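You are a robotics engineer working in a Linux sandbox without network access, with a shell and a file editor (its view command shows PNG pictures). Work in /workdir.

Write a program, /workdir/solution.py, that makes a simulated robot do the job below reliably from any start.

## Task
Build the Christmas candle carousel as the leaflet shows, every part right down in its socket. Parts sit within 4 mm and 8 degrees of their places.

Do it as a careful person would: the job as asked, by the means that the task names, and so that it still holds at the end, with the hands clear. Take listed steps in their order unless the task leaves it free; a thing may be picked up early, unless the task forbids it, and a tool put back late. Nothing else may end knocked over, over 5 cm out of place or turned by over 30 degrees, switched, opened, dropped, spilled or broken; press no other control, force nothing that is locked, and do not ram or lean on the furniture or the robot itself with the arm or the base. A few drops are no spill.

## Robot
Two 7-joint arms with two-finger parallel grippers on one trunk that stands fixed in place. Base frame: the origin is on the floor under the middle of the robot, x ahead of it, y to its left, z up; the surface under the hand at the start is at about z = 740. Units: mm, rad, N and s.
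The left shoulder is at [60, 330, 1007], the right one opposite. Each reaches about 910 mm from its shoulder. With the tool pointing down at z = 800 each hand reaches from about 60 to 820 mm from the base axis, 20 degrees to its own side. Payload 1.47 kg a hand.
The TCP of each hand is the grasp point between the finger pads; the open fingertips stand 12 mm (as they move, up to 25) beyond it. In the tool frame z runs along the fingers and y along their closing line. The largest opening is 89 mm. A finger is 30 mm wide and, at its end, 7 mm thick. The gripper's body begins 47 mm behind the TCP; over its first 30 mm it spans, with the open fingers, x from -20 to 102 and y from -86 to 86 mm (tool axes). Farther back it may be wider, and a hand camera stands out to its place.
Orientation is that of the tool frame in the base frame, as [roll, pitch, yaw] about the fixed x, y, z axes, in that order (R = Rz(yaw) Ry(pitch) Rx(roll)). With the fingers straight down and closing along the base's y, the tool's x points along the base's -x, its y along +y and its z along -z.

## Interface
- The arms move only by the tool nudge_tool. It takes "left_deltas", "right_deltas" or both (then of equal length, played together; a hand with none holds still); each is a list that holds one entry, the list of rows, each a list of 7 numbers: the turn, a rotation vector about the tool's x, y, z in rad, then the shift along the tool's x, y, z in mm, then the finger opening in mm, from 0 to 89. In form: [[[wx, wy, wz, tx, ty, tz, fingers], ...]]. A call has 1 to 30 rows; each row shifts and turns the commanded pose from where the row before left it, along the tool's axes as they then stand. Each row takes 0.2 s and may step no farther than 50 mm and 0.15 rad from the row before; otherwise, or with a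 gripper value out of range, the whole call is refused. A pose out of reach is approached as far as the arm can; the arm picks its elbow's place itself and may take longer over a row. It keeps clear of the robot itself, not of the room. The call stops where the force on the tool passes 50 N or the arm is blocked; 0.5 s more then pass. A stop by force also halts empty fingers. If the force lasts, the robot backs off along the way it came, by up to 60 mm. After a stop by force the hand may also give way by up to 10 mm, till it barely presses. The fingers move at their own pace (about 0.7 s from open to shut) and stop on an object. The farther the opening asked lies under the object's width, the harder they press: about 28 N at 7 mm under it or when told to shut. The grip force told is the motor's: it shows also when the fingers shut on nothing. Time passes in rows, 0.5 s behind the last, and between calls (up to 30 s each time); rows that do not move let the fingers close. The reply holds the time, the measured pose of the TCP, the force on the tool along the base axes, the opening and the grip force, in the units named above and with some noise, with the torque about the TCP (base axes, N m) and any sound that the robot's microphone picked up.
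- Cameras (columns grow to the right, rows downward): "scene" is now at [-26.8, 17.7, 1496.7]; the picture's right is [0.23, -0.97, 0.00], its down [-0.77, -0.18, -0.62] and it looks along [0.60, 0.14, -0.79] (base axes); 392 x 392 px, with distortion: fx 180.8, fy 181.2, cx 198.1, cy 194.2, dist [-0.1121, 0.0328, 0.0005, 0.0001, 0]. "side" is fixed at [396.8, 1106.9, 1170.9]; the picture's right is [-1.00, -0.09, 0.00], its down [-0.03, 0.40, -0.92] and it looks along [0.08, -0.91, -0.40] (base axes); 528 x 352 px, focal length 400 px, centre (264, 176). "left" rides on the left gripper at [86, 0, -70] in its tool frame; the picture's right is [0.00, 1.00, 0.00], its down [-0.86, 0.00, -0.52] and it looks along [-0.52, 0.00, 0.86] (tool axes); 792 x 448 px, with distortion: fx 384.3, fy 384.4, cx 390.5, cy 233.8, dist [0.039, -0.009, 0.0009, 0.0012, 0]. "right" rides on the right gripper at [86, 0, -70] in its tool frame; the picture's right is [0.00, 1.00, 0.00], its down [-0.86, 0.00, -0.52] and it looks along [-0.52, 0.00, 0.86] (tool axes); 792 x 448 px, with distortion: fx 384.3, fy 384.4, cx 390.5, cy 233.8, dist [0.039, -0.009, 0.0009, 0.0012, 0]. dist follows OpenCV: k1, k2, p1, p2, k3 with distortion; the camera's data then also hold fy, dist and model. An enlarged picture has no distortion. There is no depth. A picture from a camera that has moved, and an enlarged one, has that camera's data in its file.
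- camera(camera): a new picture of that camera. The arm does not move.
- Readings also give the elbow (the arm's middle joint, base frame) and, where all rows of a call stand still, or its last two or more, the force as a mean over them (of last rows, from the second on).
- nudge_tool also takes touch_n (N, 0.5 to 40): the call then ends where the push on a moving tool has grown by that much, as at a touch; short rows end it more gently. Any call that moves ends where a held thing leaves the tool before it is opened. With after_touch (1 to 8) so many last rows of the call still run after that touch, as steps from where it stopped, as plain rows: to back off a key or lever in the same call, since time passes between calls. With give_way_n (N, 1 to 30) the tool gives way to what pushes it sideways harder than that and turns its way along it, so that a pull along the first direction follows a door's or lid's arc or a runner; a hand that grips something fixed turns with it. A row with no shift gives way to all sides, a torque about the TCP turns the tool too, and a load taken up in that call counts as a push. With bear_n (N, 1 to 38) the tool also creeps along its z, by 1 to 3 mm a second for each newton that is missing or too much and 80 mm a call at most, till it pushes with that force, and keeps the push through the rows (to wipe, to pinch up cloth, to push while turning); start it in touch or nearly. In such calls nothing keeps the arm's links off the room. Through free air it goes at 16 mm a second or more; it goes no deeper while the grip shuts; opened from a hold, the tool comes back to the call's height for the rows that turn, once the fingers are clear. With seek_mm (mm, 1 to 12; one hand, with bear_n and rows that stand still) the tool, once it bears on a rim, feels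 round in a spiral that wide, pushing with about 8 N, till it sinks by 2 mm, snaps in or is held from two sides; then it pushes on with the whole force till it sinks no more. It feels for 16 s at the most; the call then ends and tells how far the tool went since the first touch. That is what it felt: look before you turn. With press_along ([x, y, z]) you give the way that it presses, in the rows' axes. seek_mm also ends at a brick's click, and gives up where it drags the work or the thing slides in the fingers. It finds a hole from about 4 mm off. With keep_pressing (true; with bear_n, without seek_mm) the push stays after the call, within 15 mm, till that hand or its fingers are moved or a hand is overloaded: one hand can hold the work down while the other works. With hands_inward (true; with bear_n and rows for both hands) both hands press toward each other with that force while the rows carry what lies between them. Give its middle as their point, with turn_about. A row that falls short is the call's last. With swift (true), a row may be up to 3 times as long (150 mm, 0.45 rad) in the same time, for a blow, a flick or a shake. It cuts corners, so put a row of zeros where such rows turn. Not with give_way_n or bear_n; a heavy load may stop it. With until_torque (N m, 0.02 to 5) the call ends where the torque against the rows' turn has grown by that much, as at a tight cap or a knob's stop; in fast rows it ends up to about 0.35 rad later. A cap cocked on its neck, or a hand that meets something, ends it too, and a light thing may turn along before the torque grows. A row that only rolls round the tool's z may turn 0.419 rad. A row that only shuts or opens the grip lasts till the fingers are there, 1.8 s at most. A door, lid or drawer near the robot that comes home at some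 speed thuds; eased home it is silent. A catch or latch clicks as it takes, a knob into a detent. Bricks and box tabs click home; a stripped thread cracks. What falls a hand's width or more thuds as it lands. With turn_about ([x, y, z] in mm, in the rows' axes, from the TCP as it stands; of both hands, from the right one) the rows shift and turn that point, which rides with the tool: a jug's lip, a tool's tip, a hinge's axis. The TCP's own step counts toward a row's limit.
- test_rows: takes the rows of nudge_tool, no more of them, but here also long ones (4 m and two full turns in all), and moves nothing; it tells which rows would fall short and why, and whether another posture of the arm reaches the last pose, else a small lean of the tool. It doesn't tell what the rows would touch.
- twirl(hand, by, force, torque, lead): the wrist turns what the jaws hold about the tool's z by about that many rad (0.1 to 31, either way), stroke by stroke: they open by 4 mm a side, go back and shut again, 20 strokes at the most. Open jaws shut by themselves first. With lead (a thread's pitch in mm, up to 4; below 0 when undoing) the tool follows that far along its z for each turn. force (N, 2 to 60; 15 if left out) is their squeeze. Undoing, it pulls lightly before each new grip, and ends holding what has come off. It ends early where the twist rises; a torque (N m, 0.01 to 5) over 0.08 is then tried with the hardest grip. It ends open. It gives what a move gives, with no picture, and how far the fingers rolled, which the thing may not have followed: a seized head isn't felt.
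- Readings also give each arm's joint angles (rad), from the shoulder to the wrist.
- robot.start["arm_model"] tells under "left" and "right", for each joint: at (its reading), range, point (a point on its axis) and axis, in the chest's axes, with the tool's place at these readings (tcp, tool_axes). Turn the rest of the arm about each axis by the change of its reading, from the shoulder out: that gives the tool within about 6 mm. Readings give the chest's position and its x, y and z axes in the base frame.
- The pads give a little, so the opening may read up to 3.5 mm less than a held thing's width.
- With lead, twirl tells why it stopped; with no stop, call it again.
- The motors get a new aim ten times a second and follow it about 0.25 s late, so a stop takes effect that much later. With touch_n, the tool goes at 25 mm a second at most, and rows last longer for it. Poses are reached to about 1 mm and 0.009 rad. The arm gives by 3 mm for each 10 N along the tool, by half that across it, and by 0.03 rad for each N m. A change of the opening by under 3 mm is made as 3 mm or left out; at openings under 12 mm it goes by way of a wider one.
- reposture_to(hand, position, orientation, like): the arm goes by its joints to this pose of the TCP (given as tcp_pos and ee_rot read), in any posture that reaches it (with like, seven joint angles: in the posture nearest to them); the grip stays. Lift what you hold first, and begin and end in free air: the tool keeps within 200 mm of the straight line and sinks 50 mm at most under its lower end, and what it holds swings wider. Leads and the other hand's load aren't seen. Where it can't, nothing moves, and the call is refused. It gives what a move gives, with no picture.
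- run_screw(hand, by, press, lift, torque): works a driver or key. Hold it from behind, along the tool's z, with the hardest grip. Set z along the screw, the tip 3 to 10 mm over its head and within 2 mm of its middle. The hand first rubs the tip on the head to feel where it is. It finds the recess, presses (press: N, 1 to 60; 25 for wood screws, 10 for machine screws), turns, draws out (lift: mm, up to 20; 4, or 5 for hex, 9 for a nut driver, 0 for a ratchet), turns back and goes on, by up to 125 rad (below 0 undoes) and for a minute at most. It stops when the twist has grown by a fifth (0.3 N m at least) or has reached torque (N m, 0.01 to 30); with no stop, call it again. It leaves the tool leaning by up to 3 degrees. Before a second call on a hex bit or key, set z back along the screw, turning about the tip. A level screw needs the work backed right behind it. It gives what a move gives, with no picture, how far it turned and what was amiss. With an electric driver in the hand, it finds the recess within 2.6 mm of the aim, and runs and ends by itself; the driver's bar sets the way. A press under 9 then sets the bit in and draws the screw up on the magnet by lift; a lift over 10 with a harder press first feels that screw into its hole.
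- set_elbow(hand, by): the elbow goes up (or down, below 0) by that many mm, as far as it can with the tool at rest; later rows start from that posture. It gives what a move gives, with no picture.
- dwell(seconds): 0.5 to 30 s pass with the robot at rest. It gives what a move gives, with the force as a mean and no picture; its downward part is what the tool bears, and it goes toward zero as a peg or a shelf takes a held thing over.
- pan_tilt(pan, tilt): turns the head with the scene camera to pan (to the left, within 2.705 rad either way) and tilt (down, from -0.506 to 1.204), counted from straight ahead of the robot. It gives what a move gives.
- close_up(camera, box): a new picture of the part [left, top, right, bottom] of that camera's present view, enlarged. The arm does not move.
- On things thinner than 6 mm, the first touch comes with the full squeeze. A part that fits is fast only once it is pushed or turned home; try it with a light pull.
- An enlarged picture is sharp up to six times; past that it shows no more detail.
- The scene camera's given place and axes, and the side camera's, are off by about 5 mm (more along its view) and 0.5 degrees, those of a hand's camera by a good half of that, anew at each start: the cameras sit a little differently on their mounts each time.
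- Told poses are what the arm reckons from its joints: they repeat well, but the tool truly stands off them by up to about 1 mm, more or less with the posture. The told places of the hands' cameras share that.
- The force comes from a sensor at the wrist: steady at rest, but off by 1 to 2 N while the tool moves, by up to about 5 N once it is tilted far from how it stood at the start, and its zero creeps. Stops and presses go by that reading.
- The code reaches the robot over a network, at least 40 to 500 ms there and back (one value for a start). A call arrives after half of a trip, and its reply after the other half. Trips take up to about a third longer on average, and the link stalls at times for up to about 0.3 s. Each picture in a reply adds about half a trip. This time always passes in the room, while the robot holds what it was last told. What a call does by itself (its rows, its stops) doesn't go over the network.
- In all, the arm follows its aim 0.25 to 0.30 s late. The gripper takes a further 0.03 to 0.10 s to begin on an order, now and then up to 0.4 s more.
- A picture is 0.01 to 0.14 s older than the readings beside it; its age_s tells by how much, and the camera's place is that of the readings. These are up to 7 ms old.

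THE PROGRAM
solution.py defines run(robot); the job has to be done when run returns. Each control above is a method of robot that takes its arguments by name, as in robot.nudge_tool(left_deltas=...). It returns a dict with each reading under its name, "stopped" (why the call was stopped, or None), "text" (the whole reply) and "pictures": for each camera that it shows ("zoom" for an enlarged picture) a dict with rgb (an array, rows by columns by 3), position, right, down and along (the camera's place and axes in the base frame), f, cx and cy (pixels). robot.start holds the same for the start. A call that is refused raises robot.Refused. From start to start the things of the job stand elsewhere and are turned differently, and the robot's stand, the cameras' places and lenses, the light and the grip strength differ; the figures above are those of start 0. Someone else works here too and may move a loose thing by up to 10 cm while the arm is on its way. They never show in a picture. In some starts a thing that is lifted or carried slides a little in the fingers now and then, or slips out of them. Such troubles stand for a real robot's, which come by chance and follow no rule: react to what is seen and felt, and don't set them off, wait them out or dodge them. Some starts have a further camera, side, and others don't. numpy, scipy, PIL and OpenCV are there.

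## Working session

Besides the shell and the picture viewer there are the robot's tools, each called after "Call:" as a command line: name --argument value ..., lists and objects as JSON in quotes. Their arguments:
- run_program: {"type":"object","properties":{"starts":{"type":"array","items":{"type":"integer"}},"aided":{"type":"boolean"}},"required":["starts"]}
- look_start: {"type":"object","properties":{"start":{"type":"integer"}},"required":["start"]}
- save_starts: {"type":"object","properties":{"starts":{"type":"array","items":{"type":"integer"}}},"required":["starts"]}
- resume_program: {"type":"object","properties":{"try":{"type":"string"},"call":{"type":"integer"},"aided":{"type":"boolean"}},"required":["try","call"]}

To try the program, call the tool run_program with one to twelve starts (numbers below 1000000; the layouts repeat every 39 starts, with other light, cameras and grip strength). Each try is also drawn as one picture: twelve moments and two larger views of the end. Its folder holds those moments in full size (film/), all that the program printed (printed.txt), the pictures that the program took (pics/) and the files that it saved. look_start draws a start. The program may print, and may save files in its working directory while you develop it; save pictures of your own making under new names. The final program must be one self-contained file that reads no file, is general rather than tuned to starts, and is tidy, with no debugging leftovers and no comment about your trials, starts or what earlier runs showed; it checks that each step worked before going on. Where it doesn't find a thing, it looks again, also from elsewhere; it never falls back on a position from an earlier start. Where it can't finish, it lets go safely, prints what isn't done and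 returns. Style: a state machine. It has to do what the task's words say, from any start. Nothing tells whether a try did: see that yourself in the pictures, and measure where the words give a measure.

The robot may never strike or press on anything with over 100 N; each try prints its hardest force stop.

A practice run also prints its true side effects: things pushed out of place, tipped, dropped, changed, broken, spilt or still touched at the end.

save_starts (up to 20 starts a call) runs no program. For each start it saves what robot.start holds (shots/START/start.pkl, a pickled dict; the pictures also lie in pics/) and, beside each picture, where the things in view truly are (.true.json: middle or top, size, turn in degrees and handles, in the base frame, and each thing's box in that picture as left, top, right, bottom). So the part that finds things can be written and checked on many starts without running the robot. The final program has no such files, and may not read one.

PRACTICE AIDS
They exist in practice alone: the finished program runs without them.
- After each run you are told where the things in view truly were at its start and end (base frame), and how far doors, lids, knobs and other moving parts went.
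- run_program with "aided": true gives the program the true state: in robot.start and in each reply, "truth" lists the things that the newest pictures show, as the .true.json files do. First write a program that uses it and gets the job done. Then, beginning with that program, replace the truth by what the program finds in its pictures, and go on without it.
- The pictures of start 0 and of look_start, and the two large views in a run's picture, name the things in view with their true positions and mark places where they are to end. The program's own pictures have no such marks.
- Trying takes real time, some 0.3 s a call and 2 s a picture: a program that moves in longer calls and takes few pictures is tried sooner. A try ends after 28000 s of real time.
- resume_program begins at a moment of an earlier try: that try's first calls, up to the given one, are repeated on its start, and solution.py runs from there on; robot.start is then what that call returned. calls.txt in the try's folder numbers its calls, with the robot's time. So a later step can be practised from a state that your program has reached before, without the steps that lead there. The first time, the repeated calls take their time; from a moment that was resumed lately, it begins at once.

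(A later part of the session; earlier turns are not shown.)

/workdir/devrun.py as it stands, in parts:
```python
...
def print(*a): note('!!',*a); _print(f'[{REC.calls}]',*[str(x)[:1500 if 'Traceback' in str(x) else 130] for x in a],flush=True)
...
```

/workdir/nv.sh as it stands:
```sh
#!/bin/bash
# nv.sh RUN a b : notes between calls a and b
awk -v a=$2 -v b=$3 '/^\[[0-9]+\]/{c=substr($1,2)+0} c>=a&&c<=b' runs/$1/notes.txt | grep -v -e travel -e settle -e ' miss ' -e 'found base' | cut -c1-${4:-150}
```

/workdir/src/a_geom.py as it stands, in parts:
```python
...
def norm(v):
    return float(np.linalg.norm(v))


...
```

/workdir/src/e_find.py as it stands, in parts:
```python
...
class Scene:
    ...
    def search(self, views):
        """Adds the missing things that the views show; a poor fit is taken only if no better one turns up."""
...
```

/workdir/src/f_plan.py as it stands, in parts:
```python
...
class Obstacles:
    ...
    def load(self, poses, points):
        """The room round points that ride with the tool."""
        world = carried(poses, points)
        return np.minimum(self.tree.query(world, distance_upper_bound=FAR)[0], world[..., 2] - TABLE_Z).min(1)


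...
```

Call:
run_program --starts '[129,130,131,132,133,134,135,136,137,138,139,140]'

```text
start 129: the program ran to its end; ended at 1011 s after 647 calls; force stops 0; side effects: none; picture: runs/043_start129/film.png
truly, at the start (base frame, mm): carousel base middle [656.0, 57.0, 761.0], turned -101.0 degrees; carousel post middle [774.0, 376.0, 814.0], turned -91.0 degrees; small red candle middle [726.0, 376.0, 783.0], turned -91.0 degrees; carousel post middle [773.0, 330.0, 814.0], turned -91.0 degrees; small red candle middle [725.0, 330.0, 783.0], turned -91.0 degrees; carousel post middle [773.0, 284.0, 814.0], turned -91.0 degrees; small red candle middle [725.0, 285.0, 783.0], turned -91.0 degrees; carousel post middle [772.0, 238.0, 814.0], turned -91.0 degrees; small red candle middle [724.0, 239.0, 783.0], turned -91.0 degrees; carousel turntable middle [486.0, 281.0, 832.0], turned -36.0 degrees; little fir tree middle [453.0, -146.0, 769.0], turned 109.0 degrees; little fir tree middle [765.0, -367.0, 769.0], turned -102.0 degrees; little fir tree middle [511.0, -374.0, 769.0], turned -45.0 degrees; carousel cross middle [602.0, 476.0, 746.0], turned -180.0 degrees; carousel hub middle [439.0, -414.0, 750.0], turned 62.0 degrees; carousel vane middle [576.0, -128.0, 746.0], turned 35.0 degrees
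truly, at the end (base frame, mm): carousel base middle [532.0, 41.0, 761.0], turned -106.0 degrees; carousel post middle [471.0, 9.0, 829.0], turned -105.0 degrees; small red candle middle [508.0, -40.0, 798.0], turned 67.0 degrees; carousel post middle [592.0, 75.0, 829.0], turned 61.0 degrees; small red candle middle [556.0, 123.0, 798.0], turned -100.0 degrees; carousel post middle [565.0, -19.0, 829.0], turned 44.0 degrees; small red candle middle [451.0, 65.0, 798.0], turned 156.0 degrees; carousel post middle [499.0, 102.0, 829.0], turned -118.0 degrees; small red candle middle [613.0, 18.0, 798.0], turned 159.0 degrees; carousel turntable middle [532.0, 41.0, 852.0], turned -62.0 degrees; little fir tree middle [505.0, 57.0, 820.0], turned -122.0 degrees; little fir tree middle [560.0, 55.0, 820.0], turned 19.0 degrees; little fir tree middle [531.0, 9.0, 819.0], turned -138.0 degrees; carousel cross middle [532.0, 41.0, 890.0], turned 74.0 degrees; carousel hub middle [532.0, 39.0, 941.0], turned 119.0 degrees; carousel vane middle [568.0, 99.0, 952.0], turned 59.0 degrees
[647] The carousel is built.

start 130: the program ran to its end; ended at 1230 s after 709 calls; force stops 0; side effects: none; picture: runs/043_start130/film.png
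truly, at the start (base frame, mm): carousel base middle [549.0, 113.0, 761.0], turned -93.0 degrees; carousel post middle [647.0, 496.0, 814.0], turned -91.0 degrees; small red candle middle [599.0, 497.0, 783.0], turned -91.0 degrees; carousel post middle [646.0, 450.0, 814.0], turned -91.0 degrees; small red candle middle [598.0, 451.0, 783.0], turned -91.0 degrees; carousel post middle [646.0, 404.0, 814.0], turned -91.0 degrees; small red candle middle [598.0, 405.0, 783.0], turned -91.0 degrees; carousel post middle [645.0, 358.0, 814.0], turned -91.0 degrees; small red candle middle [597.0, 359.0, 783.0], turned -91.0 degrees; carousel turntable middle [441.0, 337.0, 832.0], turned 138.0 degrees; little fir tree middle [388.0, 130.0, 769.0], turned -99.0 degrees; little fir tree middle [356.0, -162.0, 769.0], turned -70.0 degrees; little fir tree middle [370.0, -278.0, 769.0], turned -165.0 degrees; carousel cross middle [444.0, 586.0, 746.0], turned 14.0 degrees; carousel hub middle [461.0, -356.0, 750.0], turned 12.0 degrees; carousel vane middle [522.0, -77.0, 762.0], turned 79.0 degrees
truly, at the end (base frame, mm): carousel base middle [549.0, 113.0, 761.0], turned -93.0 degrees; carousel post middle [498.0, 67.0, 829.0], turned 120.0 degrees; small red candle middle [634.0, 108.0, 798.0], turned -150.0 degrees; carousel post middle [503.0, 164.0, 829.0], turned -126.0 degrees; small red candle middle [545.0, 28.0, 798.0], turned 98.0 degrees; carousel post middle [600.0, 159.0, 829.0], turned 177.0 degrees; small red candle middle [465.0, 117.0, 798.0], turned 76.0 degrees; carousel post middle [595.0, 62.0, 829.0], turned 176.0 degrees; small red candle middle [554.0, 198.0, 798.0], turned -79.0 degrees; carousel turntable middle [549.0, 112.0, 852.0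], turned 117.0 degrees; little fir tree middle [550.0, 144.0, 820.0], turned 37.0 degrees; little fir tree middle [521.0, 99.0, 819.0], turned -147.0 degrees; little fir tree middle [575.0, 96.0, 819.0], turned 126.0 degrees; carousel cross middle [549.0, 113.0, 890.0], turned -93.0 degrees; carousel hub middle [549.0, 112.0, 941.0], turned -2.0 degrees; carousel vane middle [516.0, 173.0, 951.0], turned 118.0 degrees
[709] The carousel is built.

start 131: the program ran to its end; ended at 1019 s after 635 calls; force stops 0; side effects: none; picture: runs/043_start131/film.png
truly, at the start (base frame, mm): carousel base middle [429.0, 55.0, 761.0], turned -81.0 degrees; carousel post middle [572.0, 385.0, 814.0], turned -99.0 degrees; small red candle middle [524.0, 393.0, 783.0], turned -99.0 degrees; carousel post middle [564.0, 339.0, 814.0], turned -99.0 degrees; small red candle middle [517.0, 347.0, 783.0], turned -99.0 degrees; carousel post middle [557.0, 294.0, 814.0], turned -99.0 degrees; small red candle middle [509.0, 302.0, 783.0], turned -99.0 degrees; carousel post middle [549.0, 249.0, 814.0], turned -99.0 degrees; small red candle middle [502.0, 256.0, 783.0], turned -99.0 degrees; carousel turntable middle [364.0, 279.0, 832.0], turned -179.0 degrees; little fir tree middle [253.0, -39.0, 769.0], turned -90.0 degrees; little fir tree middle [303.0, -121.0, 769.0], turned -92.0 degrees; little fir tree middle [296.0, -187.0, 769.0], turned 147.0 degrees; carousel cross middle [345.0, 478.0, 746.0], turned 65.0 degrees; carousel hub middle [292.0, -274.0, 750.0], turned -7.0 degrees; carousel vane middle [416.0, -145.0, 762.0], turned 80.0 degrees
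truly, at the end (base frame, mm): carousel base middle [429.0, 55.0, 761.0], turned -81.0 degrees; carousel post middle [469.0, 111.0, 829.0], turned -170.0 degrees; small red candle middle [512.0, 68.0, 798.0], turned -155.0 degrees; carousel post middle [388.0, -1.0, 829.0], turned 127.0 degrees; small red candle middle [416.0, 139.0, 798.0], turned 1.0 degrees; carousel post middle [373.0, 96.0, 829.0], turned -126.0 degrees; small red candle middle [344.0, 42.0, 798.0], turned 18.0 degrees; carousel post middle [484.0, 14.0, 829.0], turned -53.0 degrees; small red candle middle [442.0, -29.0, 798.0], turned -104.0 degrees; carousel turntable middle [429.0, 54.0, 852.0], turned 162.0 degrees; little fir tree middle [459.0, 61.0, 820.0], turned -145.0 degrees; little fir tree middle [408.0, 78.0, 820.0], turned 0.0 degrees; little fir tree middle [418.0, 25.0, 819.0], turned 100.0 degrees; carousel cross middle [429.0, 55.0, 890.0], turned 9.0 degrees; carousel hub middle [429.0, 54.0, 941.0], turned 25.0 degrees; carousel vane middle [491.0, 82.0, 951.0], turned 25.0 degrees
[635] The carousel is built.

start 132: the program ran to its end; ended at 1205 s after 770 calls; force stops 0; side effects: none; picture: runs/043_start132/film.png
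truly, at the start (base frame, mm): carousel base middle [663.0, 93.0, 761.0], turned -91.0 degrees; carousel post middle [790.0, 370.0, 814.0], turned -112.0 degrees; small red candle middle [745.0, 388.0, 783.0], turned -112.0 degrees; carousel post middle [772.0, 327.0, 814.0], turned -112.0 degrees; small red candle middle [728.0, 345.0, 783.0], turned -112.0 degrees; carousel post middle [755.0, 285.0, 814.0], turned -112.0 degrees; small red candle middle [710.0, 303.0, 783.0], turned -112.0 degrees; carousel post middle [737.0, 242.0, 814.0], turned -112.0 degrees; small red candle middle [693.0, 260.0, 783.0], turned -112.0 degrees; carousel turntable middle [538.0, 291.0, 832.0], turned -60.0 degrees; little fir tree middle [486.0, 152.0, 769.0], turned -50.0 degrees; little fir tree middle [525.0, -196.0, 769.0], turned 79.0 degrees; little fir tree middle [457.0, -166.0, 769.0], turned -104.0 degrees; carousel cross middle [686.0, 545.0, 746.0], turned 31.0 degrees; carousel hub middle [517.0, -342.0, 750.0], turned 56.0 degrees; carousel vane middle [895.0, -110.0, 746.0], turned 35.0 degrees
truly, at the end (base frame, mm): carousel base middle [581.0, 64.0, 761.0], turned -102.0 degrees; carousel post middle [619.0, 6.0, 829.0], turned -102.0 degrees; small red candle middle [598.0, 147.0, 798.0], turned -144.0 degrees; carousel post middle [543.0, 122.0, 829.0], turned -144.0 degrees; small red candle middle [664.0, 47.0, 798.0], turned -163.0 degrees; carousel post middle [638.0, 101.0, 829.0], turned 47.0 degrees; small red candle middle [497.0, 81.0, 798.0], turned 126.0 degrees; carousel post middle [523.0, 26.0, 829.0], turned -119.0 degrees; small red candle middle [564.0, -20.0, 798.0], turned 93.0 degrees; carousel turntable middle [581.0, 63.0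, 852.0], turned -87.0 degrees; little fir tree middle [567.0, 35.0, 819.0], turned 69.0 degrees; little fir tree middle [563.0, 89.0, 820.0], turned -163.0 degrees; little fir tree middle [612.0, 65.0, 819.0], turned 38.0 degrees; carousel cross middle [581.0, 63.0, 890.0], turned -102.0 degrees; carousel hub middle [580.0, 62.0, 941.0], turned 124.0 degrees; carousel vane middle [542.0, 120.0, 951.0], turned 124.0 degrees
[770] The carousel is built.

start 133: the program ran to its end; ended at 1223 s after 690 calls; force stops 0; side effects: none; picture: runs/043_start133/film.png
truly, at the start (base frame, mm): carousel base middle [601.0, 56.0, 761.0], turned -21.0 degrees; carousel post middle [657.0, 408.0, 814.0], turned -78.0 degrees; small red candle middle [610.0, 398.0, 783.0], turned -78.0 degrees; carousel post middle [667.0, 364.0, 814.0], turned -78.0 degrees; small red candle middle [620.0, 353.0, 783.0], turned -78.0 degrees; carousel post middle [677.0, 319.0, 814.0], turned -78.0 degrees; small red candle middle [630.0, 308.0, 783.0], turned -78.0 degrees; carousel post middle [687.0, 274.0, 814.0], turned -78.0 degrees; small red candle middle [640.0, 263.0, 783.0], turned -78.0 degrees; carousel turntable middle [390.0, 134.0, 832.0], turned -109.0 degrees; little fir tree middle [366.0, -7.0, 769.0], turned -177.0 degrees; little fir tree middle [436.0, 1.0, 769.0], turned 71.0 degrees; little fir tree middle [478.0, -107.0, 769.0], turned -150.0 degrees; carousel cross middle [436.0, 443.0, 746.0], turned -34.0 degrees; carousel hub middle [735.0, -326.0, 750.0], turned 142.0 degrees; carousel vane middle [403.0, -225.0, 746.0], turned 17.0 degrees
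truly, at the end (base frame, mm): carousel base middle [565.0, 50.0, 761.0], turned -29.0 degrees; carousel post middle [499.0, 31.0, 829.0], turned -45.0 degrees; small red candle middle [491.0, 91.0, 798.0], turned 48.0 degrees; carousel post middle [545.0, 116.0, 829.0], turned -100.0 degrees; small red candle middle [524.0, -24.0, 798.0], turned -128.0 degrees; carousel post middle [632.0, 69.0, 829.0], turned 29.0 degrees; small red candle middle [640.0, 9.0, 798.0], turned -49.0 degrees; carousel post middle [584.0, -16.0, 829.0], turned -105.0 degrees; small red candle middle [606.0, 125.0, 798.0], turned -21.0 degrees; carousel turntable middle [565.0, 50.0, 852.0], turned -103.0 degrees; little fir tree middle [555.0, 80.0, 820.0], turned -108.0 degrees; little fir tree middle [595.0, 43.0, 820.0], turned 162.0 degrees; little fir tree middle [543.0, 27.0, 819.0], turned 171.0 degrees; carousel cross middle [565.0, 50.0, 890.0], turned -119.0 degrees; carousel hub middle [564.0, 49.0, 941.0], turned 168.0 degrees; carousel vane middle [542.0, 115.0, 951.0], turned 108.0 degrees
[284] PICK: the cross at [436, 443, 746] is not where it was
[690] The carousel is built.

start 134: the program ran to its end; ended at 1382 s after 793 calls; force stops 0; side effects: none; picture: runs/043_start134/film.png
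truly, at the start (base frame, mm): carousel base middle [662.0, 104.0, 761.0], turned -81.0 degrees; carousel post middle [771.0, 390.0, 814.0], turned -123.0 degrees; small red candle middle [731.0, 417.0, 783.0], turned -123.0 degrees; carousel post middle [746.0, 352.0, 814.0], turned -123.0 degrees; small red candle middle [706.0, 378.0, 783.0], turned -123.0 degrees; carousel post middle [721.0, 313.0, 814.0], turned -123.0 degrees; small red candle middle [681.0, 339.0, 783.0], turned -123.0 degrees; carousel post middle [696.0, 275.0, 814.0], turned -123.0 degrees; small red candle middle [656.0, 301.0, 783.0], turned -123.0 degrees; carousel turntable middle [526.0, 292.0, 837.0], turned -90.0 degrees; little fir tree middle [491.0, -127.0, 769.0], turned 141.0 degrees; little fir tree middle [492.0, 108.0, 769.0], turned -158.0 degrees; little fir tree middle [871.0, -199.0, 769.0], turned 148.0 degrees; carousel cross middle [520.0, 448.0, 746.0], turned -100.0 degrees; carousel hub middle [484.0, -271.0, 750.0], turned 35.0 degrees; carousel vane middle [625.0, -95.0, 762.0], turned 89.0 degrees
truly, at the end (base frame, mm): carousel base middle [616.0, 149.0, 761.0], turned -78.0 degrees; carousel post middle [579.0, 91.0, 829.0], turned -140.0 degrees; small red candle middle [534.0, 131.0, 798.0], turned -38.0 degrees; carousel post middle [654.0, 207.0, 829.0], turned 10.0 degrees; small red candle middle [634.0, 66.0, 798.0], turned 83.0 degrees; carousel post middle [674.0, 111.0, 829.0], turned -168.0 degrees; small red candle middle [599.0, 232.0, 798.0], turned -35.0 degrees; carousel post middle [559.0, 187.0, 829.0], turned -134.0 degrees; small red candle middle [700.0, 166.0, 798.0], turned -157.0 degrees; carousel turntable middle [618.0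, 149.0, 852.0], turned -109.0 degrees; little fir tree middle [611.0, 180.0, 820.0], turned -133.0 degrees; little fir tree middle [646.0, 139.0, 819.0], turned 15.0 degrees; little fir tree middle [594.0, 129.0, 820.0], turned 146.0 degrees; carousel cross middle [617.0, 149.0, 890.0], turned -168.0 degrees; carousel hub middle [619.0, 149.0, 941.0], turned 72.0 degrees; carousel vane middle [573.0, 201.0, 951.0], turned 132.0 degrees
[304] PICK: the cross at [520, 448, 745] is not where it was
[793] The carousel is built.

start 135: the program ran to its end; ended at 1368 s after 760 calls; force stops 0; side effects: none; picture: runs/043_start135/film.png
truly, at the start (base frame, mm): carousel base middle [600.0, 31.0, 761.0], turned 81.0 degrees; carousel post middle [653.0, 406.0, 814.0], turned -66.0 degrees; small red candle middle [609.0, 386.0, 783.0], turned -66.0 degrees; carousel post middle [672.0, 364.0, 814.0], turned -66.0 degrees; small red candle middle [628.0, 344.0, 783.0], turned -66.0 degrees; carousel post middle [691.0, 322.0, 814.0], turned -66.0 degrees; small red candle middle [647.0, 302.0, 783.0], turned -66.0 degrees; carousel post middle [710.0, 280.0, 814.0], turned -66.0 degrees; small red candle middle [666.0, 260.0, 783.0], turned -66.0 degrees; carousel turntable middle [480.0, 268.0, 832.0], turned -89.0 degrees; little fir tree middle [446.0, 79.0, 769.0], turned -15.0 degrees; little fir tree middle [428.0, -112.0, 769.0], turned -60.0 degrees; little fir tree middle [358.0, -159.0, 769.0], turned 0.0 degrees; carousel cross middle [455.0, 442.0, 746.0], turned -133.0 degrees; carousel hub middle [428.0, -210.0, 750.0], turned -57.0 degrees; carousel vane middle [511.0, -169.0, 762.0], turned 90.0 degrees
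truly, at the end (base frame, mm): carousel base middle [551.0, 2.0, 761.0], turned 71.0 degrees; carousel post middle [489.0, -29.0, 829.0], turned -79.0 degrees; small red candle middle [470.0, 29.0, 798.0], turned 92.0 degrees; carousel post middle [582.0, -60.0, 829.0], turned -44.0 degrees; small red candle middle [524.0, -79.0, 798.0], turned -120.0 degrees; carousel post middle [521.0, 64.0, 829.0], turned -95.0 degrees; small red candle middle [632.0, -26.0, 798.0], turned -140.0 degrees; carousel post middle [613.0, 32.0, 829.0], turned -18.0 degrees; small red candle middle [579.0, 82.0, 798.0], turned 8.0 degrees; carousel turntable middle [551.0, 2.0, 852.0], turned -109.0 degrees; little fir tree middle [581.0, -9.0, 820.0], turned 177.0 degrees; little fir tree middle [545.0, 32.0, 820.0], turned 63.0 degrees; little fir tree middle [528.0, -19.0, 819.0], turned -69.0 degrees; carousel cross middle [552.0, 1.0, 890.0], turned -109.0 degrees; carousel hub middle [550.0, 1.0, 941.0], turned -48.0 degrees; carousel vane middle [572.0, 67.0, 951.0], turned 72.0 degrees
[555] PICK: the vane at [421, -330, 746] has been moved
[760] The carousel is built.

start 136: the program ran to its end; ended at 1705 s after 929 calls; force stops 0; side effects: none; picture: runs/043_start136/film.png
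truly, at the start (base frame, mm): carousel base middle [652.0, 41.0, 761.0], turned -94.0 degrees; carousel post middle [752.0, 396.0, 814.0], turned -70.0 degrees; small red candle middle [707.0, 380.0, 783.0], turned -70.0 degrees; carousel post middle [768.0, 352.0, 814.0], turned -70.0 degrees; small red candle middle [723.0, 336.0, 783.0], turned -70.0 degrees; carousel post middle [783.0, 309.0, 814.0], turned -70.0 degrees; small red candle middle [738.0, 293.0, 783.0], turned -70.0 degrees; carousel post middle [799.0, 266.0, 814.0], turned -70.0 degrees; small red candle middle [753.0, 250.0, 783.0], turned -70.0 degrees; carousel turntable middle [615.0, 323.0, 823.0], turned -2.0 degrees; little fir tree middle [469.0, -308.0, 769.0], turned 74.0 degrees; little fir tree middle [462.0, -261.0, 769.0], turned 83.0 degrees; little fir tree middle [501.0, 89.0, 769.0], turned 178.0 degrees; carousel cross middle [576.0, 469.0, 746.0], turned 82.0 degrees; carousel hub middle [488.0, -394.0, 750.0], turned 97.0 degrees; carousel vane middle [484.0, -63.0, 746.0], turned -82.0 degrees
truly, at the end (base frame, mm): carousel base middle [627.0, 134.0, 761.0], turned -94.0 degrees; carousel post middle [575.0, 89.0, 829.0], turned -93.0 degrees; small red candle middle [543.0, 140.0, 798.0], turned 44.0 degrees; carousel post middle [673.0, 83.0, 829.0], turned -61.0 degrees; small red candle middle [633.0, 219.0, 798.0], turned 99.0 degrees; carousel post middle [582.0, 186.0, 829.0], turned -81.0 degrees; small red candle middle [622.0, 50.0, 798.0], turned 96.0 degrees; carousel post middle [679.0, 180.0, 829.0], turned -116.0 degrees; small red candle middle [712.0, 129.0, 798.0], turned -36.0 degrees; carousel turntable middle [628.0, 135.0, 852.0], turned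 -38.0 degrees; little fir tree middle [646.0, 160.0, 819.0], turned 25.0 degrees; little fir tree middle [597.0, 139.0, 820.0], turned -109.0 degrees; little fir tree middle [639.0, 106.0, 820.0], turned -133.0 degrees; carousel cross middle [627.0, 134.0, 890.0], turned -4.0 degrees; carousel hub middle [628.0, 135.0, 941.0], turned 88.0 degrees; carousel vane middle [631.0, 205.0, 950.0], turned 88.0 degrees
[581] PICK: the vane at [831, 78, 746] is not where it was
[761] RELEASE: the vane at [804, 95, 749] is not where it was
[806] PICK: the vane at [788, 109, 746] is not where it was
[929] The carousel is built.

start 137: the program ran to its end; ended at 1861 s after 979 calls; force stops 0; side effects: none; picture: runs/043_start137/film.png
truly, at the start (base frame, mm): carousel base middle [732.0, 194.0, 761.0], turned -88.0 degrees; carousel post middle [732.0, 495.0, 814.0], turned -77.0 degrees; small red candle middle [686.0, 485.0, 783.0], turned -77.0 degrees; carousel post middle [743.0, 451.0, 814.0], turned -77.0 degrees; small red candle middle [696.0, 440.0, 783.0], turned -77.0 degrees; carousel post middle [753.0, 406.0, 814.0], turned -77.0 degrees; small red candle middle [707.0, 395.0, 783.0], turned -77.0 degrees; carousel post middle [764.0, 361.0, 814.0], turned -77.0 degrees; small red candle middle [717.0, 350.0, 783.0], turned -77.0 degrees; carousel turntable middle [537.0, 421.0, 837.0], turned -94.0 degrees; little fir tree middle [500.0, 277.0, 769.0], turned -22.0 degrees; little fir tree middle [528.0, 151.0, 769.0], turned -67.0 degrees; little fir tree middle [532.0, 56.0, 769.0], turned 129.0 degrees; carousel cross middle [625.0, 670.0, 746.0], turned 133.0 degrees; carousel hub middle [644.0, -162.0, 750.0], turned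 -166.0 degrees; carousel vane middle [653.0, 21.0, 746.0], turned 37.0 degrees
truly, at the end (base frame, mm): carousel base middle [627.0, 236.0, 761.0], turned -84.0 degrees; carousel post middle [573.0, 280.0, 829.0], turned -83.0 degrees; small red candle middle [635.0, 152.0, 798.0], turned 110.0 degrees; carousel post middle [583.0, 182.0, 829.0], turned -39.0 degrees; small red candle middle [542.0, 228.0, 798.0], turned 46.0 degrees; carousel post middle [670.0, 290.0, 829.0], turned 7.0 degrees; small red candle middle [619.0, 320.0, 798.0], turned 82.0 degrees; carousel post middle [680.0, 192.0, 829.0], turned 64.0 degrees; small red candle middle [712.0, 245.0, 798.0], turned -160.0 degrees; carousel turntable middle [627.0, 236.0, 852.0], turned -114.0 degrees; little fir tree middle [601.0, 218.0, 819.0], turned 99.0 degrees; little fir tree middle [655.0, 223.0, 820.0], turned 12.0 degrees; little fir tree middle [623.0, 267.0, 820.0], turned -101.0 degrees; carousel cross middle [627.0, 236.0, 890.0], turned 96.0 degrees; carousel hub middle [626.0, 236.0, 941.0], turned -113.0 degrees; carousel vane middle [557.0, 228.0, 950.0], turned -173.0 degrees
[466] PICK: the vane at [519, -108, 746] is not where it was
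[553] RELEASE: the vane at [531, -185, 749] is not where it was
[863] RELEASE: the vane at [594, -195, 755] is not where it was
[979] The carousel is built.

start 138: the program ran to its end; ended at 1354 s after 734 calls; force stops 0; side effects: none; picture: runs/043_start138/film.png
truly, at the start (base frame, mm): carousel base middle [623.0, 100.0, 761.0], turned -97.0 degrees; carousel post middle [705.0, 425.0, 814.0], turned -101.0 degrees; small red candle middle [658.0, 434.0, 783.0], turned -101.0 degrees; carousel post middle [697.0, 379.0, 814.0], turned -101.0 degrees; small red candle middle [649.0, 388.0, 783.0], turned -101.0 degrees; carousel post middle [688.0, 334.0, 814.0], turned -101.0 degrees; small red candle middle [641.0, 343.0, 783.0], turned -101.0 degrees; carousel post middle [680.0, 289.0, 814.0], turned -101.0 degrees; small red candle middle [633.0, 298.0, 783.0], turned -101.0 degrees; carousel turntable middle [432.0, 217.0, 832.0], turned 175.0 degrees; little fir tree middle [425.0, 98.0, 769.0], turned 170.0 degrees; little fir tree middle [444.0, -145.0, 769.0], turned 82.0 degrees; little fir tree middle [435.0, -76.0, 769.0], turned 157.0 degrees; carousel cross middle [504.0, 471.0, 746.0], turned -58.0 degrees; carousel hub middle [462.0, -236.0, 750.0], turned 72.0 degrees; carousel vane middle [589.0, -396.0, 746.0], turned 7.0 degrees
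truly, at the end (base frame, mm): carousel base middle [553.0, 40.0, 761.0], turned -105.0 degrees; carousel post middle [518.0, 100.0, 829.0], turned -134.0 degrees; small red candle middle [471.0, 62.0, 798.0], turned 58.0 degrees; carousel post middle [493.0, 6.0, 829.0], turned 91.0 degrees; small red candle middle [635.0, 17.0, 798.0], turned -180.0 degrees; carousel post middle [612.0, 74.0, 829.0], turned -165.0 degrees; small red candle middle [530.0, -42.0, 798.0], turned 142.0 degrees; carousel post middle [587.0, -20.0, 829.0], turned 177.0 degrees; small red candle middle [575.0, 122.0, 798.0], turned -87.0 degrees; carousel turntable middle [553.0, 40.0, 852.0], turned 176.0 degrees; little fir tree middle [581.0, 54.0, 819.0], turned -167.0 degrees; little fir tree middle [527.0, 57.0, 820.0], turned -155.0 degrees; little fir tree middle [551.0, 8.0, 819.0], turned 115.0 degrees; carousel cross middle [553.0, 40.0, 890.0], turned 165.0 degrees; carousel hub middle [553.0, 40.0, 941.0], turned 105.0 degrees; carousel vane middle [572.0, -27.0, 950.0], turned -75.0 degrees
[59] PICK: the turntable at [432, 218, 833] is not where it was
[734] The carousel is built.

start 139: the program ran to its end; ended at 1555 s after 753 calls; force stops 0; side effects: none; picture: runs/043_start139/film.png
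truly, at the start (base frame, mm): carousel base middle [564.0, 44.0, 761.0], turned -93.0 degrees; carousel post middle [639.0, 337.0, 814.0], turned -81.0 degrees; small red candle middle [591.0, 330.0, 783.0], turned -81.0 degrees; carousel post middle [646.0, 292.0, 814.0], turned -81.0 degrees; small red candle middle [598.0, 284.0, 783.0], turned -81.0 degrees; carousel post middle [653.0, 246.0, 814.0], turned -81.0 degrees; small red candle middle [605.0, 239.0, 783.0], turned -81.0 degrees; carousel post middle [660.0, 201.0, 814.0], turned -81.0 degrees; small red candle middle [612.0, 194.0, 783.0], turned -81.0 degrees; carousel turntable middle [368.0, 184.0, 832.0], turned -16.0 degrees; little fir tree middle [356.0, -155.0, 769.0], turned 18.0 degrees; little fir tree middle [358.0, -54.0, 769.0], turned -141.0 degrees; little fir tree middle [338.0, -221.0, 769.0], turned -148.0 degrees; carousel cross middle [468.0, 381.0, 746.0], turned -44.0 degrees; carousel hub middle [425.0, -344.0, 750.0], turned -10.0 degrees; carousel vane middle [511.0, -169.0, 762.0], turned 90.0 degrees
truly, at the end (base frame, mm): carousel base middle [564.0, 44.0, 761.0], turned -93.0 degrees; carousel post middle [512.0, -3.0, 829.0], turned -32.0 degrees; small red candle middle [568.0, 128.0, 798.0], turned -4.0 degrees; carousel post middle [517.0, 94.0, 829.0], turned -92.0 degrees; small red candle middle [648.0, 40.0, 798.0], turned -15.0 degrees; carousel post middle [610.0, -8.0, 829.0], turned -66.0 degrees; small red candle middle [479.0, 48.0, 798.0], turned 97.0 degrees; carousel post middle [614.0, 90.0, 829.0], turned -63.0 degrees; small red candle middle [560.0, -41.0, 798.0], turned 100.0 degrees; carousel turntable middle [564.0, 44.0, 852.0], turned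 -37.0 degrees; little fir tree middle [582.0, 69.0, 819.0], turned 135.0 degrees; little fir tree middle [576.0, 14.0, 820.0], turned 107.0 degrees; little fir tree middle [533.0, 48.0, 819.0], turned -9.0 degrees; carousel cross middle [564.0, 43.0, 890.0], turned -92.0 degrees; carousel hub middle [564.0, 44.0, 941.0], turned 11.0 degrees; carousel vane middle [586.0, 110.0, 951.0], turned 71.0 degrees
[267] PICK: the cross has slipped from the left hand
[753] The carousel is built.

start 140: the program ran to its end; ended at 1142 s after 685 calls; force stops 0; side effects: none; picture: runs/043_start140/film.png
truly, at the start (base frame, mm): carousel base middle [501.0, 203.0, 761.0], turned -86.0 degrees; carousel post middle [592.0, 520.0, 814.0], turned -92.0 degrees; small red candle middle [544.0, 522.0, 783.0], turned -92.0 degrees; carousel post middle [590.0, 474.0, 814.0], turned -92.0 degrees; small red candle middle [542.0, 476.0, 783.0], turned -92.0 degrees; carousel post middle [589.0, 428.0, 814.0], turned -92.0 degrees; small red candle middle [541.0, 430.0, 783.0], turned -92.0 degrees; carousel post middle [587.0, 382.0, 814.0], turned -92.0 degrees; small red candle middle [539.0, 384.0, 783.0], turned -92.0 degrees; carousel turntable middle [405.0, 469.0, 832.0], turned 77.0 degrees; little fir tree middle [400.0, -5.0, 769.0], turned -92.0 degrees; little fir tree middle [422.0, -63.0, 769.0], turned 36.0 degrees; little fir tree middle [360.0, 228.0, 769.0], turned -64.0 degrees; carousel cross middle [441.0, 658.0, 746.0], turned 117.0 degrees; carousel hub middle [367.0, -206.0, 750.0], turned 154.0 degrees; carousel vane middle [522.0, -3.0, 762.0], turned 90.0 degrees
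truly, at the end (base frame, mm): carousel base middle [501.0, 203.0, 761.0], turned -86.0 degrees; carousel post middle [456.0, 151.0, 829.0], turned 128.0 degrees; small red candle middle [586.0, 209.0, 798.0], turned -158.0 degrees; carousel post middle [449.0, 249.0, 829.0], turned -119.0 degrees; small red candle middle [416.0, 197.0, 798.0], turned 73.0 degrees; carousel post middle [546.0, 255.0, 829.0], turned -175.0 degrees; small red candle middle [507.0, 118.0, 798.0], turned 116.0 degrees; carousel post middle [553.0, 158.0, 829.0], turned 169.0 degrees; small red candle middle [495.0, 288.0, 798.0], turned -10.0 degrees; carousel turntable middle [500.0, 203.0, 852.0], turned 48.0 degrees; little fir tree middle [531.0, 213.0, 820.0], turned -24.0 degrees; little fir tree middle [477.0, 224.0, 819.0], turned 150.0 degrees; little fir tree middle [494.0, 173.0, 819.0], turned -123.0 degrees; carousel cross middle [501.0, 203.0, 890.0], turned 4.0 degrees; carousel hub middle [500.0, 203.0, 941.0], turned -162.0 degrees; carousel vane middle [551.0, 157.0, 951.0], turned -42.0 degrees
[561] PICK: the vane at [514, -180, 746] is not where it was
[685] The carousel is built.
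```

```bash
cd /workdir && python - <<'E'
import glob,re,numpy as np,collections
D=collections.defaultdict(list); F=[]
for f in glob.glob('runs/04[23]_*/notes.txt'):
    for l in open(f):
        m=re.match(r'   seated (\w+) (\S+) \[(.*?)\] \[(.*?)\]',l)
        if m: D[m[1]].append((np.linalg.norm(np.array(m[3].split(),float)),np.linalg.norm(np.array(m[4].split(),float))))
for k,v in D.items(): v=np.array(v); print(k,len(v),'mm mean/max',v[:,0].mean().round(2),v[:,0].max().round(2),'deg',v[:,1].mean().round(1),v[:,1].max().round(1))
import pickle
for f in sorted(glob.glob('runs/04[23]_*/log.pkl')):
    _,log,_,_=pickle.load(open(f,'rb'))
    fm=max(np.linalg.norm(e[2][s+'_force']) for e in log if isinstance(e[2],dict) and 'left_force' in e[2] for s in('left','right'))
    snd=[(i+1,re.findall(r'.{0,30}(?:sound|thud|heard).{0,50}',e[2]['text'])[0]) for i,e in enumerate(log) if isinstance(e[2],dict) and re.search('sound|thud|heard',e[2].get('text',''))]
    print(f[5:17],round(fm,1),snd[:3])
E
for x in "136 735 812" "137 530 556" "137 835 866"; do set -- $x; echo "== $x"; ./nv.sh 043_start$1 $2 $3 170 | grep -v -E "felt|scene|CHOOSE|review (tree|cross)" | tail -30; done
```

```text
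turntable 24 mm mean/max 0.95 1.87 deg 0.2 0.7
tree 72 mm mean/max 0.93 1.55 deg 1.0 2.4
post 96 mm mean/max 0.55 2.0 deg 0.2 0.8
cross 24 mm mean/max 0.41 0.87 deg 0.4 0.9
candle 96 mm mean/max 0.67 1.74 deg 0.5 2.6
hub 24 mm mean/max 0.75 1.76 deg 0.4 0.8
vane 146 mm mean/max 0.36 2.29 deg 1.9 3.1
042_start117 3.9 []
042_start118 9.6 []
042_start119 9.0 []
042_start120 10.9 []
042_start121 2.1 []
042_start122 1.5 []
042_start123 5.2 []
042_start124 7.7 []
042_start125 6.6 []
042_start126 8.0 []
042_start127 4.8 []
042_start128 7.5 []
043_start129 5.2 []
043_start130 3.2 []
043_start131 2.8 []
043_start132 5.0 []
043_start133 4.8 []
043_start134 5.1 []
043_start135 5.3 []
043_start136 5.2 []
043_start137 7.3 []
043_start138 9.2 []
043_start139 4.1 []
043_start140 2.8 []
== 136 735 812
[735] RELEASE t=1287 real=1914
   found hub at [628, 135, 940] [ 0.3  -0.08  0.4 ] [-1.8 -3.2  0.1] z 930.88 0.97 0.99 176
   found vane at [569, 173, 950] [-0.01  0.3   0.22] [-1.2 -1.6  0.1] z 950.34 0.96 0.92 140
   seated vane 2 [ 0.15 -0.23  0.25] [ 0.2  2.  -0. ]
[738] PICK t=1290 real=1935
   plan vane at [792, 154, 746] right SLIDE 18 lean 86 cost 11.1
   found vane at [792, 154, 746] [ 1.68  1.09 -0.17] [ 0.3 -0.6  0.1] z 753.25 0.96 0.94 244
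   down [-0.06 -0.29 -0.52] [ 0.3 -0.3  0.2] None
[751] SLIDE t=1322 real=1955
   pinched 8.0 [-0.1 -0.3  3.4] 22
   slid 8.0 [ 0.2 -0.3  0.3] None
[756] RELEASE t=1328 real=1962
   found vane at [804, 95, 749] [  1.07   4.76 -10.42] [-36.1 -47.    0.9] z 744.47 0.29 0.75 531
!! RELEASE: the vane at [804, 95, 749] is not where it was
[761] RECOVER t=1333 real=1967
[763] SURVEY t=1337 real=1969
   review candle at [541, 140, 799] [-0.   0.  -0.1] 0.59 0.84
   review vane at [804, 95, 749] [-0.3  5.9  0.4] 0.32 0.27
[794] PICK t=1388 real=2032
   plan vane at [788, 109, 746] right SET_DOWN 20.1 lean -45 cost 8.2
   found vane at [788, 109, 746] [0. 0. 0.] [0. 0. 0.] z 752.87 0.0 0.0 0
!! PICK: the vane at [788, 109, 746] is not where it was
[806] RECOVER t=1436 real=2060
[808] SURVEY t=1441 real=2063
   posture [-0.31 -0.    0.3   0.    0.01 -0.   -0.01]
== 137 530 556
[541] FLIP t=972 real=1409
   swung 8.1 [-0.2 -0.2  3.1] (1.0436365386309931, 0.003957434940691468) None
[548] RELEASE t=994 real=1435
   found vane at [531, -185, 749] [  6.2  -12.39  -3.79] [-1.8 28.8  5.8] z 753.83 0.34 0.56 605
!! RELEASE: the vane at [531, -185, 749] is not where it was
[553] RECOVER t=1000 real=1442
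[555] SURVEY t=1005 real=1445
   review vane rack at [725, -84, 751] [ 0.5 -0.2  0.4] 0.7 0.98
   review vane at [914, -168, 746] [ 0.6 -0.1 -0.5] 0.68 0.87
   review vane at [531, -185, 749] [ -6.4  -2.8 -13. ] 0.36 0.16
   weak vane at [914, -168, 746] 1.57
== 137 835 866
[838] RELEASE t=1550 real=2090
   found hub at [627, 236, 940] [-0.6   0.35  0.1 ] [-3.1 -2.3  0.3] z 930.6 0.92 0.99 194
   found vane at [583, 292, 951] [-0.27 -0.1   0.32] [-1.4 -1.5  0.4] z 950.46 0.95 0.93 144
   seated vane 1 [0.08 0.25 0.35] [-0.4  2.   0.6]
[841] PICK t=1553 real=2103
   plan vane at [544, -195, 753] right SLIDE 18 lean 10 cost 2.7
   found vane at [544, -195, 753] [-0.06 -0.26  0.38] [ 1.   0.5 -0.2] z 744.83 0.95 0.93 769
   down [ 0.62 -0.27 -0.44] [-0.2  0.3  0.3] None
[853] SLIDE t=1585 real=2123
   pinched 2.1 [0.5 0.6 2.2] 34
   slid 2.1 [-0.1  0.1  0.2] None
[858] RELEASE t=1591 real=2131
   found vane at [594, -195, 755] [-0.07 -2.86  7.65] [  5.3 123.2  -4.8] z 755.52 0.39 0.61 731
!! RELEASE: the vane at [594, -195, 755] is not where it was
[863] RECOVER t=1596 real=2137
[865] SURVEY t=1601 real=2140
   review vane at [594, -195, 755] [-1.4 -2.3  5.7] 0.43 0.36
```

```bash
cd /workdir && grep -c "seated vane" runs/04[23]_*/notes.txt | grep -v ':6'; for f in $(grep -c "seated vane" runs/04[23]_*/notes.txt | grep -v ':6' | cut -d: -f1); do echo == $f; awk '/^\[/{c=$1} /plan vane|seated vane|!!|review vane|review hub|INSPECT/{print c,$0}' $f | cut -c1-140; done
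```

```text
runs/042_start119/notes.txt:7
runs/042_start127/notes.txt:7
== runs/042_start119/notes.txt
[417]    plan vane at [638, -221, 762] right CARRY 7.9 lean 10 cost 3.2
[457]    seated vane 4 [-0.03 -0.32  0.23] [0.5 1.9 0.2]
[460]    plan vane at [722, -379, 746] right CARRY 7.9 lean -20 cost 4.0
[485]    seated vane 2 [0.06 0.05 0.46] [-0.  2.  0.]
[489]    plan vane at [556, -454, 747] right CARRY 7.9 lean 0 cost 3.3
[509]    seated vane 1 [0.09 0.15 0.18] [-0.2  1.8  0.1]
[512]    plan vane at [415, -423, 747] right CARRY 7.9 lean 0 cost 3.3
[543]    seated vane 5 [-0.09  0.02  0.27] [0.2 2.1 0.1]
[546]    plan vane at [552, -192, 745] right SET_DOWN 10.7 lean 0 cost 5.9
[576]    plan vane at [575, -171, 747] right CARRY 7.9 lean 0 cost 3.4
[599]    seated vane 3 [-0.08 -0.14  0.56] [0.2 1.9 0.2]
[602]    plan vane at [451, -317, 747] right SET_DOWN 13.7 lean 10 cost 13.1
[602] !! PICK: the fingers did not shut on the vane at [452, -315, 747]
[645]    plan vane at [449, -316, 747] right SET_DOWN 12.7 lean 30 cost 10.6
[679]    plan vane at [476, 321, 747] left CARRY 7.9 lean 0 cost 4.0
[708]    seated vane 0 [-0.06  0.1   0.33] [-0.5  1.7  0.4]
[711] [711] INSPECT t=1123 real=1648
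[738]    plan vane at [501, -55, 955] right CARRY 7.9 lean 0 cost 5.0
[748]    seated vane 4 [ 0.07 -0.19  0.21] [0.5 1.7 0.2]
[751] [751] INSPECT t=1213 real=1782
[751]    review vane at [564, -26, 950] [ 0.4 -0.2  0.4] 0.69 0.94
[781] !! The carousel is built.
== runs/042_start127/notes.txt
[417] !! PICK: the hub has slipped from the right hand
[489]    plan vane at [512, -218, 762] left CARRY 7.9 lean 10 cost 3.1
[517]    seated vane 2 [0.13 0.05 0.31] [-0.   2.2  0.3]
[520]    plan vane at [576, -218, 762] right CARRY 7.9 lean 10 cost 3.1
[548]    seated vane 4 [ 0.05 -0.11 -0.15] [0.4 1.8 0.3]
[551]    plan vane at [645, -419, 747] right CARRY 7.9 lean 10 cost 4.4
[551] !! PICK: the vane at [645, -419, 747] is not where it was
[560]    review vane at [645, -419, 747] [-2.5  3.8 -9.4] 0.28 0.07
[588]    plan vane at [412, -260, 749] right FLIP 23.4 lean 150 cost 3.0
[596]    plan vane at [416, -261, 746] left CARRY 7.9 lean 0 cost 2.7
[624]    seated vane 0 [-0.04 -0.08  0.39] [0.  1.9 0.2]
[627]    plan vane at [529, -404, 750] right FLIP 23.4 lean 135 cost 5.0
[639]    plan vane at [528, -407, 746] right CARRY 7.9 lean 0 cost 4.9
[670]    seated vane 3 [-0.03  0.16  0.21] [-0.6  2.2 -0.2]
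[673]    plan vane at [681, -248, 754] right CARRY 7.9 lean 0 cost 3.2
[695]    seated vane 5 [-0.1  -0.19 -0.12] [0.4 1.7 0.2]
[698]    plan vane at [586, -481, 747] right CARRY 7.9 lean 0 cost 6.8
[725]    seated vane 1 [-0.01  0.11  0.17] [-0.5  1.5  0.5]
[728] [728] INSPECT t=1474 real=1899
[756]    plan vane at [592, -61, 955] right CARRY 7.9 lean 0 cost 5.0
[767]    seated vane 5 [-0.16 -0.05 -0.02] [-0.1  1.6  0.2]
[770] [770] INSPECT t=1584 real=2005
[800] !! The carousel is built.
```

```bash
cd /workdir && ./nv.sh 042_start119 711 751 900 | cut -c1-1200 | sed -E 's/^   scene.*(hub at [^;]*;)/   scene \1/' | cut -c1-330;  ./nv.sh 042_start127 728 770 1500 | sed -E 's/^   scene.*(hub at [^;]*;)/   scene \1/' | cut -c1-330
```

```text
[711] CHOOSE t=1123 real=1648
[711] INSPECT t=1123 real=1648
   review tree at [538, 20, 818] [ 0.2 -0.   0.2] 0.74 0.67
   review tree at [497, -15, 817] [-0.2 -0.2  1.8] 0.69 0.74
   scene hub at [507, 14, 940]*; vane at [501, -55, 955]; vane at [450, 54, 950]*; vane at [513, 83, 951]*; vane at [444, -15, 950]*; vane at [564, -26, 950]*; vane at [570, 43, 951]*; tree at [538, 20, 818]*; tree at [497, -15, 817]*; tree at [488, 37, 816]*;
[738] CHOOSE t=1168 real=1741
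[738] PICK t=1168 real=1741
   plan vane at [501, -55, 955] right CARRY 7.9 lean 0 cost 5.0
   found vane at [501, -55, 955] [-0.37  0.53 -1.33] [ 1.1 -0.1 -0.2] z 952.84 0.87 0.94 454
   down [ 0.35  0.64 -0.46] [-0.1 -0.3 -0.2] None
   grip 8.1 7.9 27.8 [-0.1 -0.4  0.1]
[748] RELEASE t=1211 real=1773
   found hub at [507, 14, 940] [0.38 0.7  1.9 ] [ 0.5 -0.1  0.5] z 931.78 0.88 1.0 150
   found vane at [501, -55, 953] [-0.19 -0.05  0.21] [ 1.6 -0.7  0.2] z 951.85 1.0 0.94 157
   seated vane 4 [ 0.07 -0.19  0.21] [0.5 1.7 0.2]
[751] CHOOSE t=1213 real=1782
[751] INSPECT t=1213 real=1782
   review vane at [564, -26, 950] [ 0.4 -0.2  0.4] 0.69 0.94
   scene hub at [507, 14, 940]*; vane at [501, -55, 950]*; vane at [451, 54, 950]*; vane at [513, 83, 950]*; vane at [445, -15, 951]*; vane at [564, -26, 950]*; vane at [570, 44, 950]*; tree at [538, 19, 818]*; tree at [497, -15, 817]*; tree at [489, 37, 817]*;
[728] CHOOSE t=1474 real=1899
[728] INSPECT t=1474 real=1899
   review tree at [554, 14, 821] [0.  0.  0.2] 0.47 0.39
   scene hub at [541, -13, 940]*; vane at [556, 54, 951]*;
[756] CHOOSE t=1532 real=1959
[756] PICK t=1532 real=1960
   plan vane at [592, -61, 955] right CARRY 7.9 lean 0 cost 5.0
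   found vane at [592, -61, 955] [-0.78  0.12  0.5 ] [1.1 1.5 0.1] z 955.35 0.85 0.91 422
   down [-0.39 -0.56  0.44] [ 1.  -0.2  0.2] None
   grip 8.1 7.9 28.1 [0.7 0.3 0.3]
[767] RELEASE t=1581 real=1995
   found hub at [541, -13, 940] [ 0.42 -0.33  1.65] [ 0.5  0.5 -0.2] z 931.3 0.9 0.99 136
   found vane at [592, -61, 952] [-0.15  0.07 -0.02] [1.1 1.2 0.2] z 950.95 0.94 0.93 145
   seated vane 5 [-0.16 -0.05 -0.02] [-0.1  1.6  0.2]
[770] CHOOSE t=1584 real=2005
[770] INSPECT t=1584 real=2005
   review tree at [554, 14, 819] [0.1 0.2 1.8] 0.65 0.55
   review tree at [511, -16, 818] [ 0.1 -0.   0. ] 0.68 0.72
   scene hub at [541, -13, 940]*; vane at [557, 54, 952]*;
```

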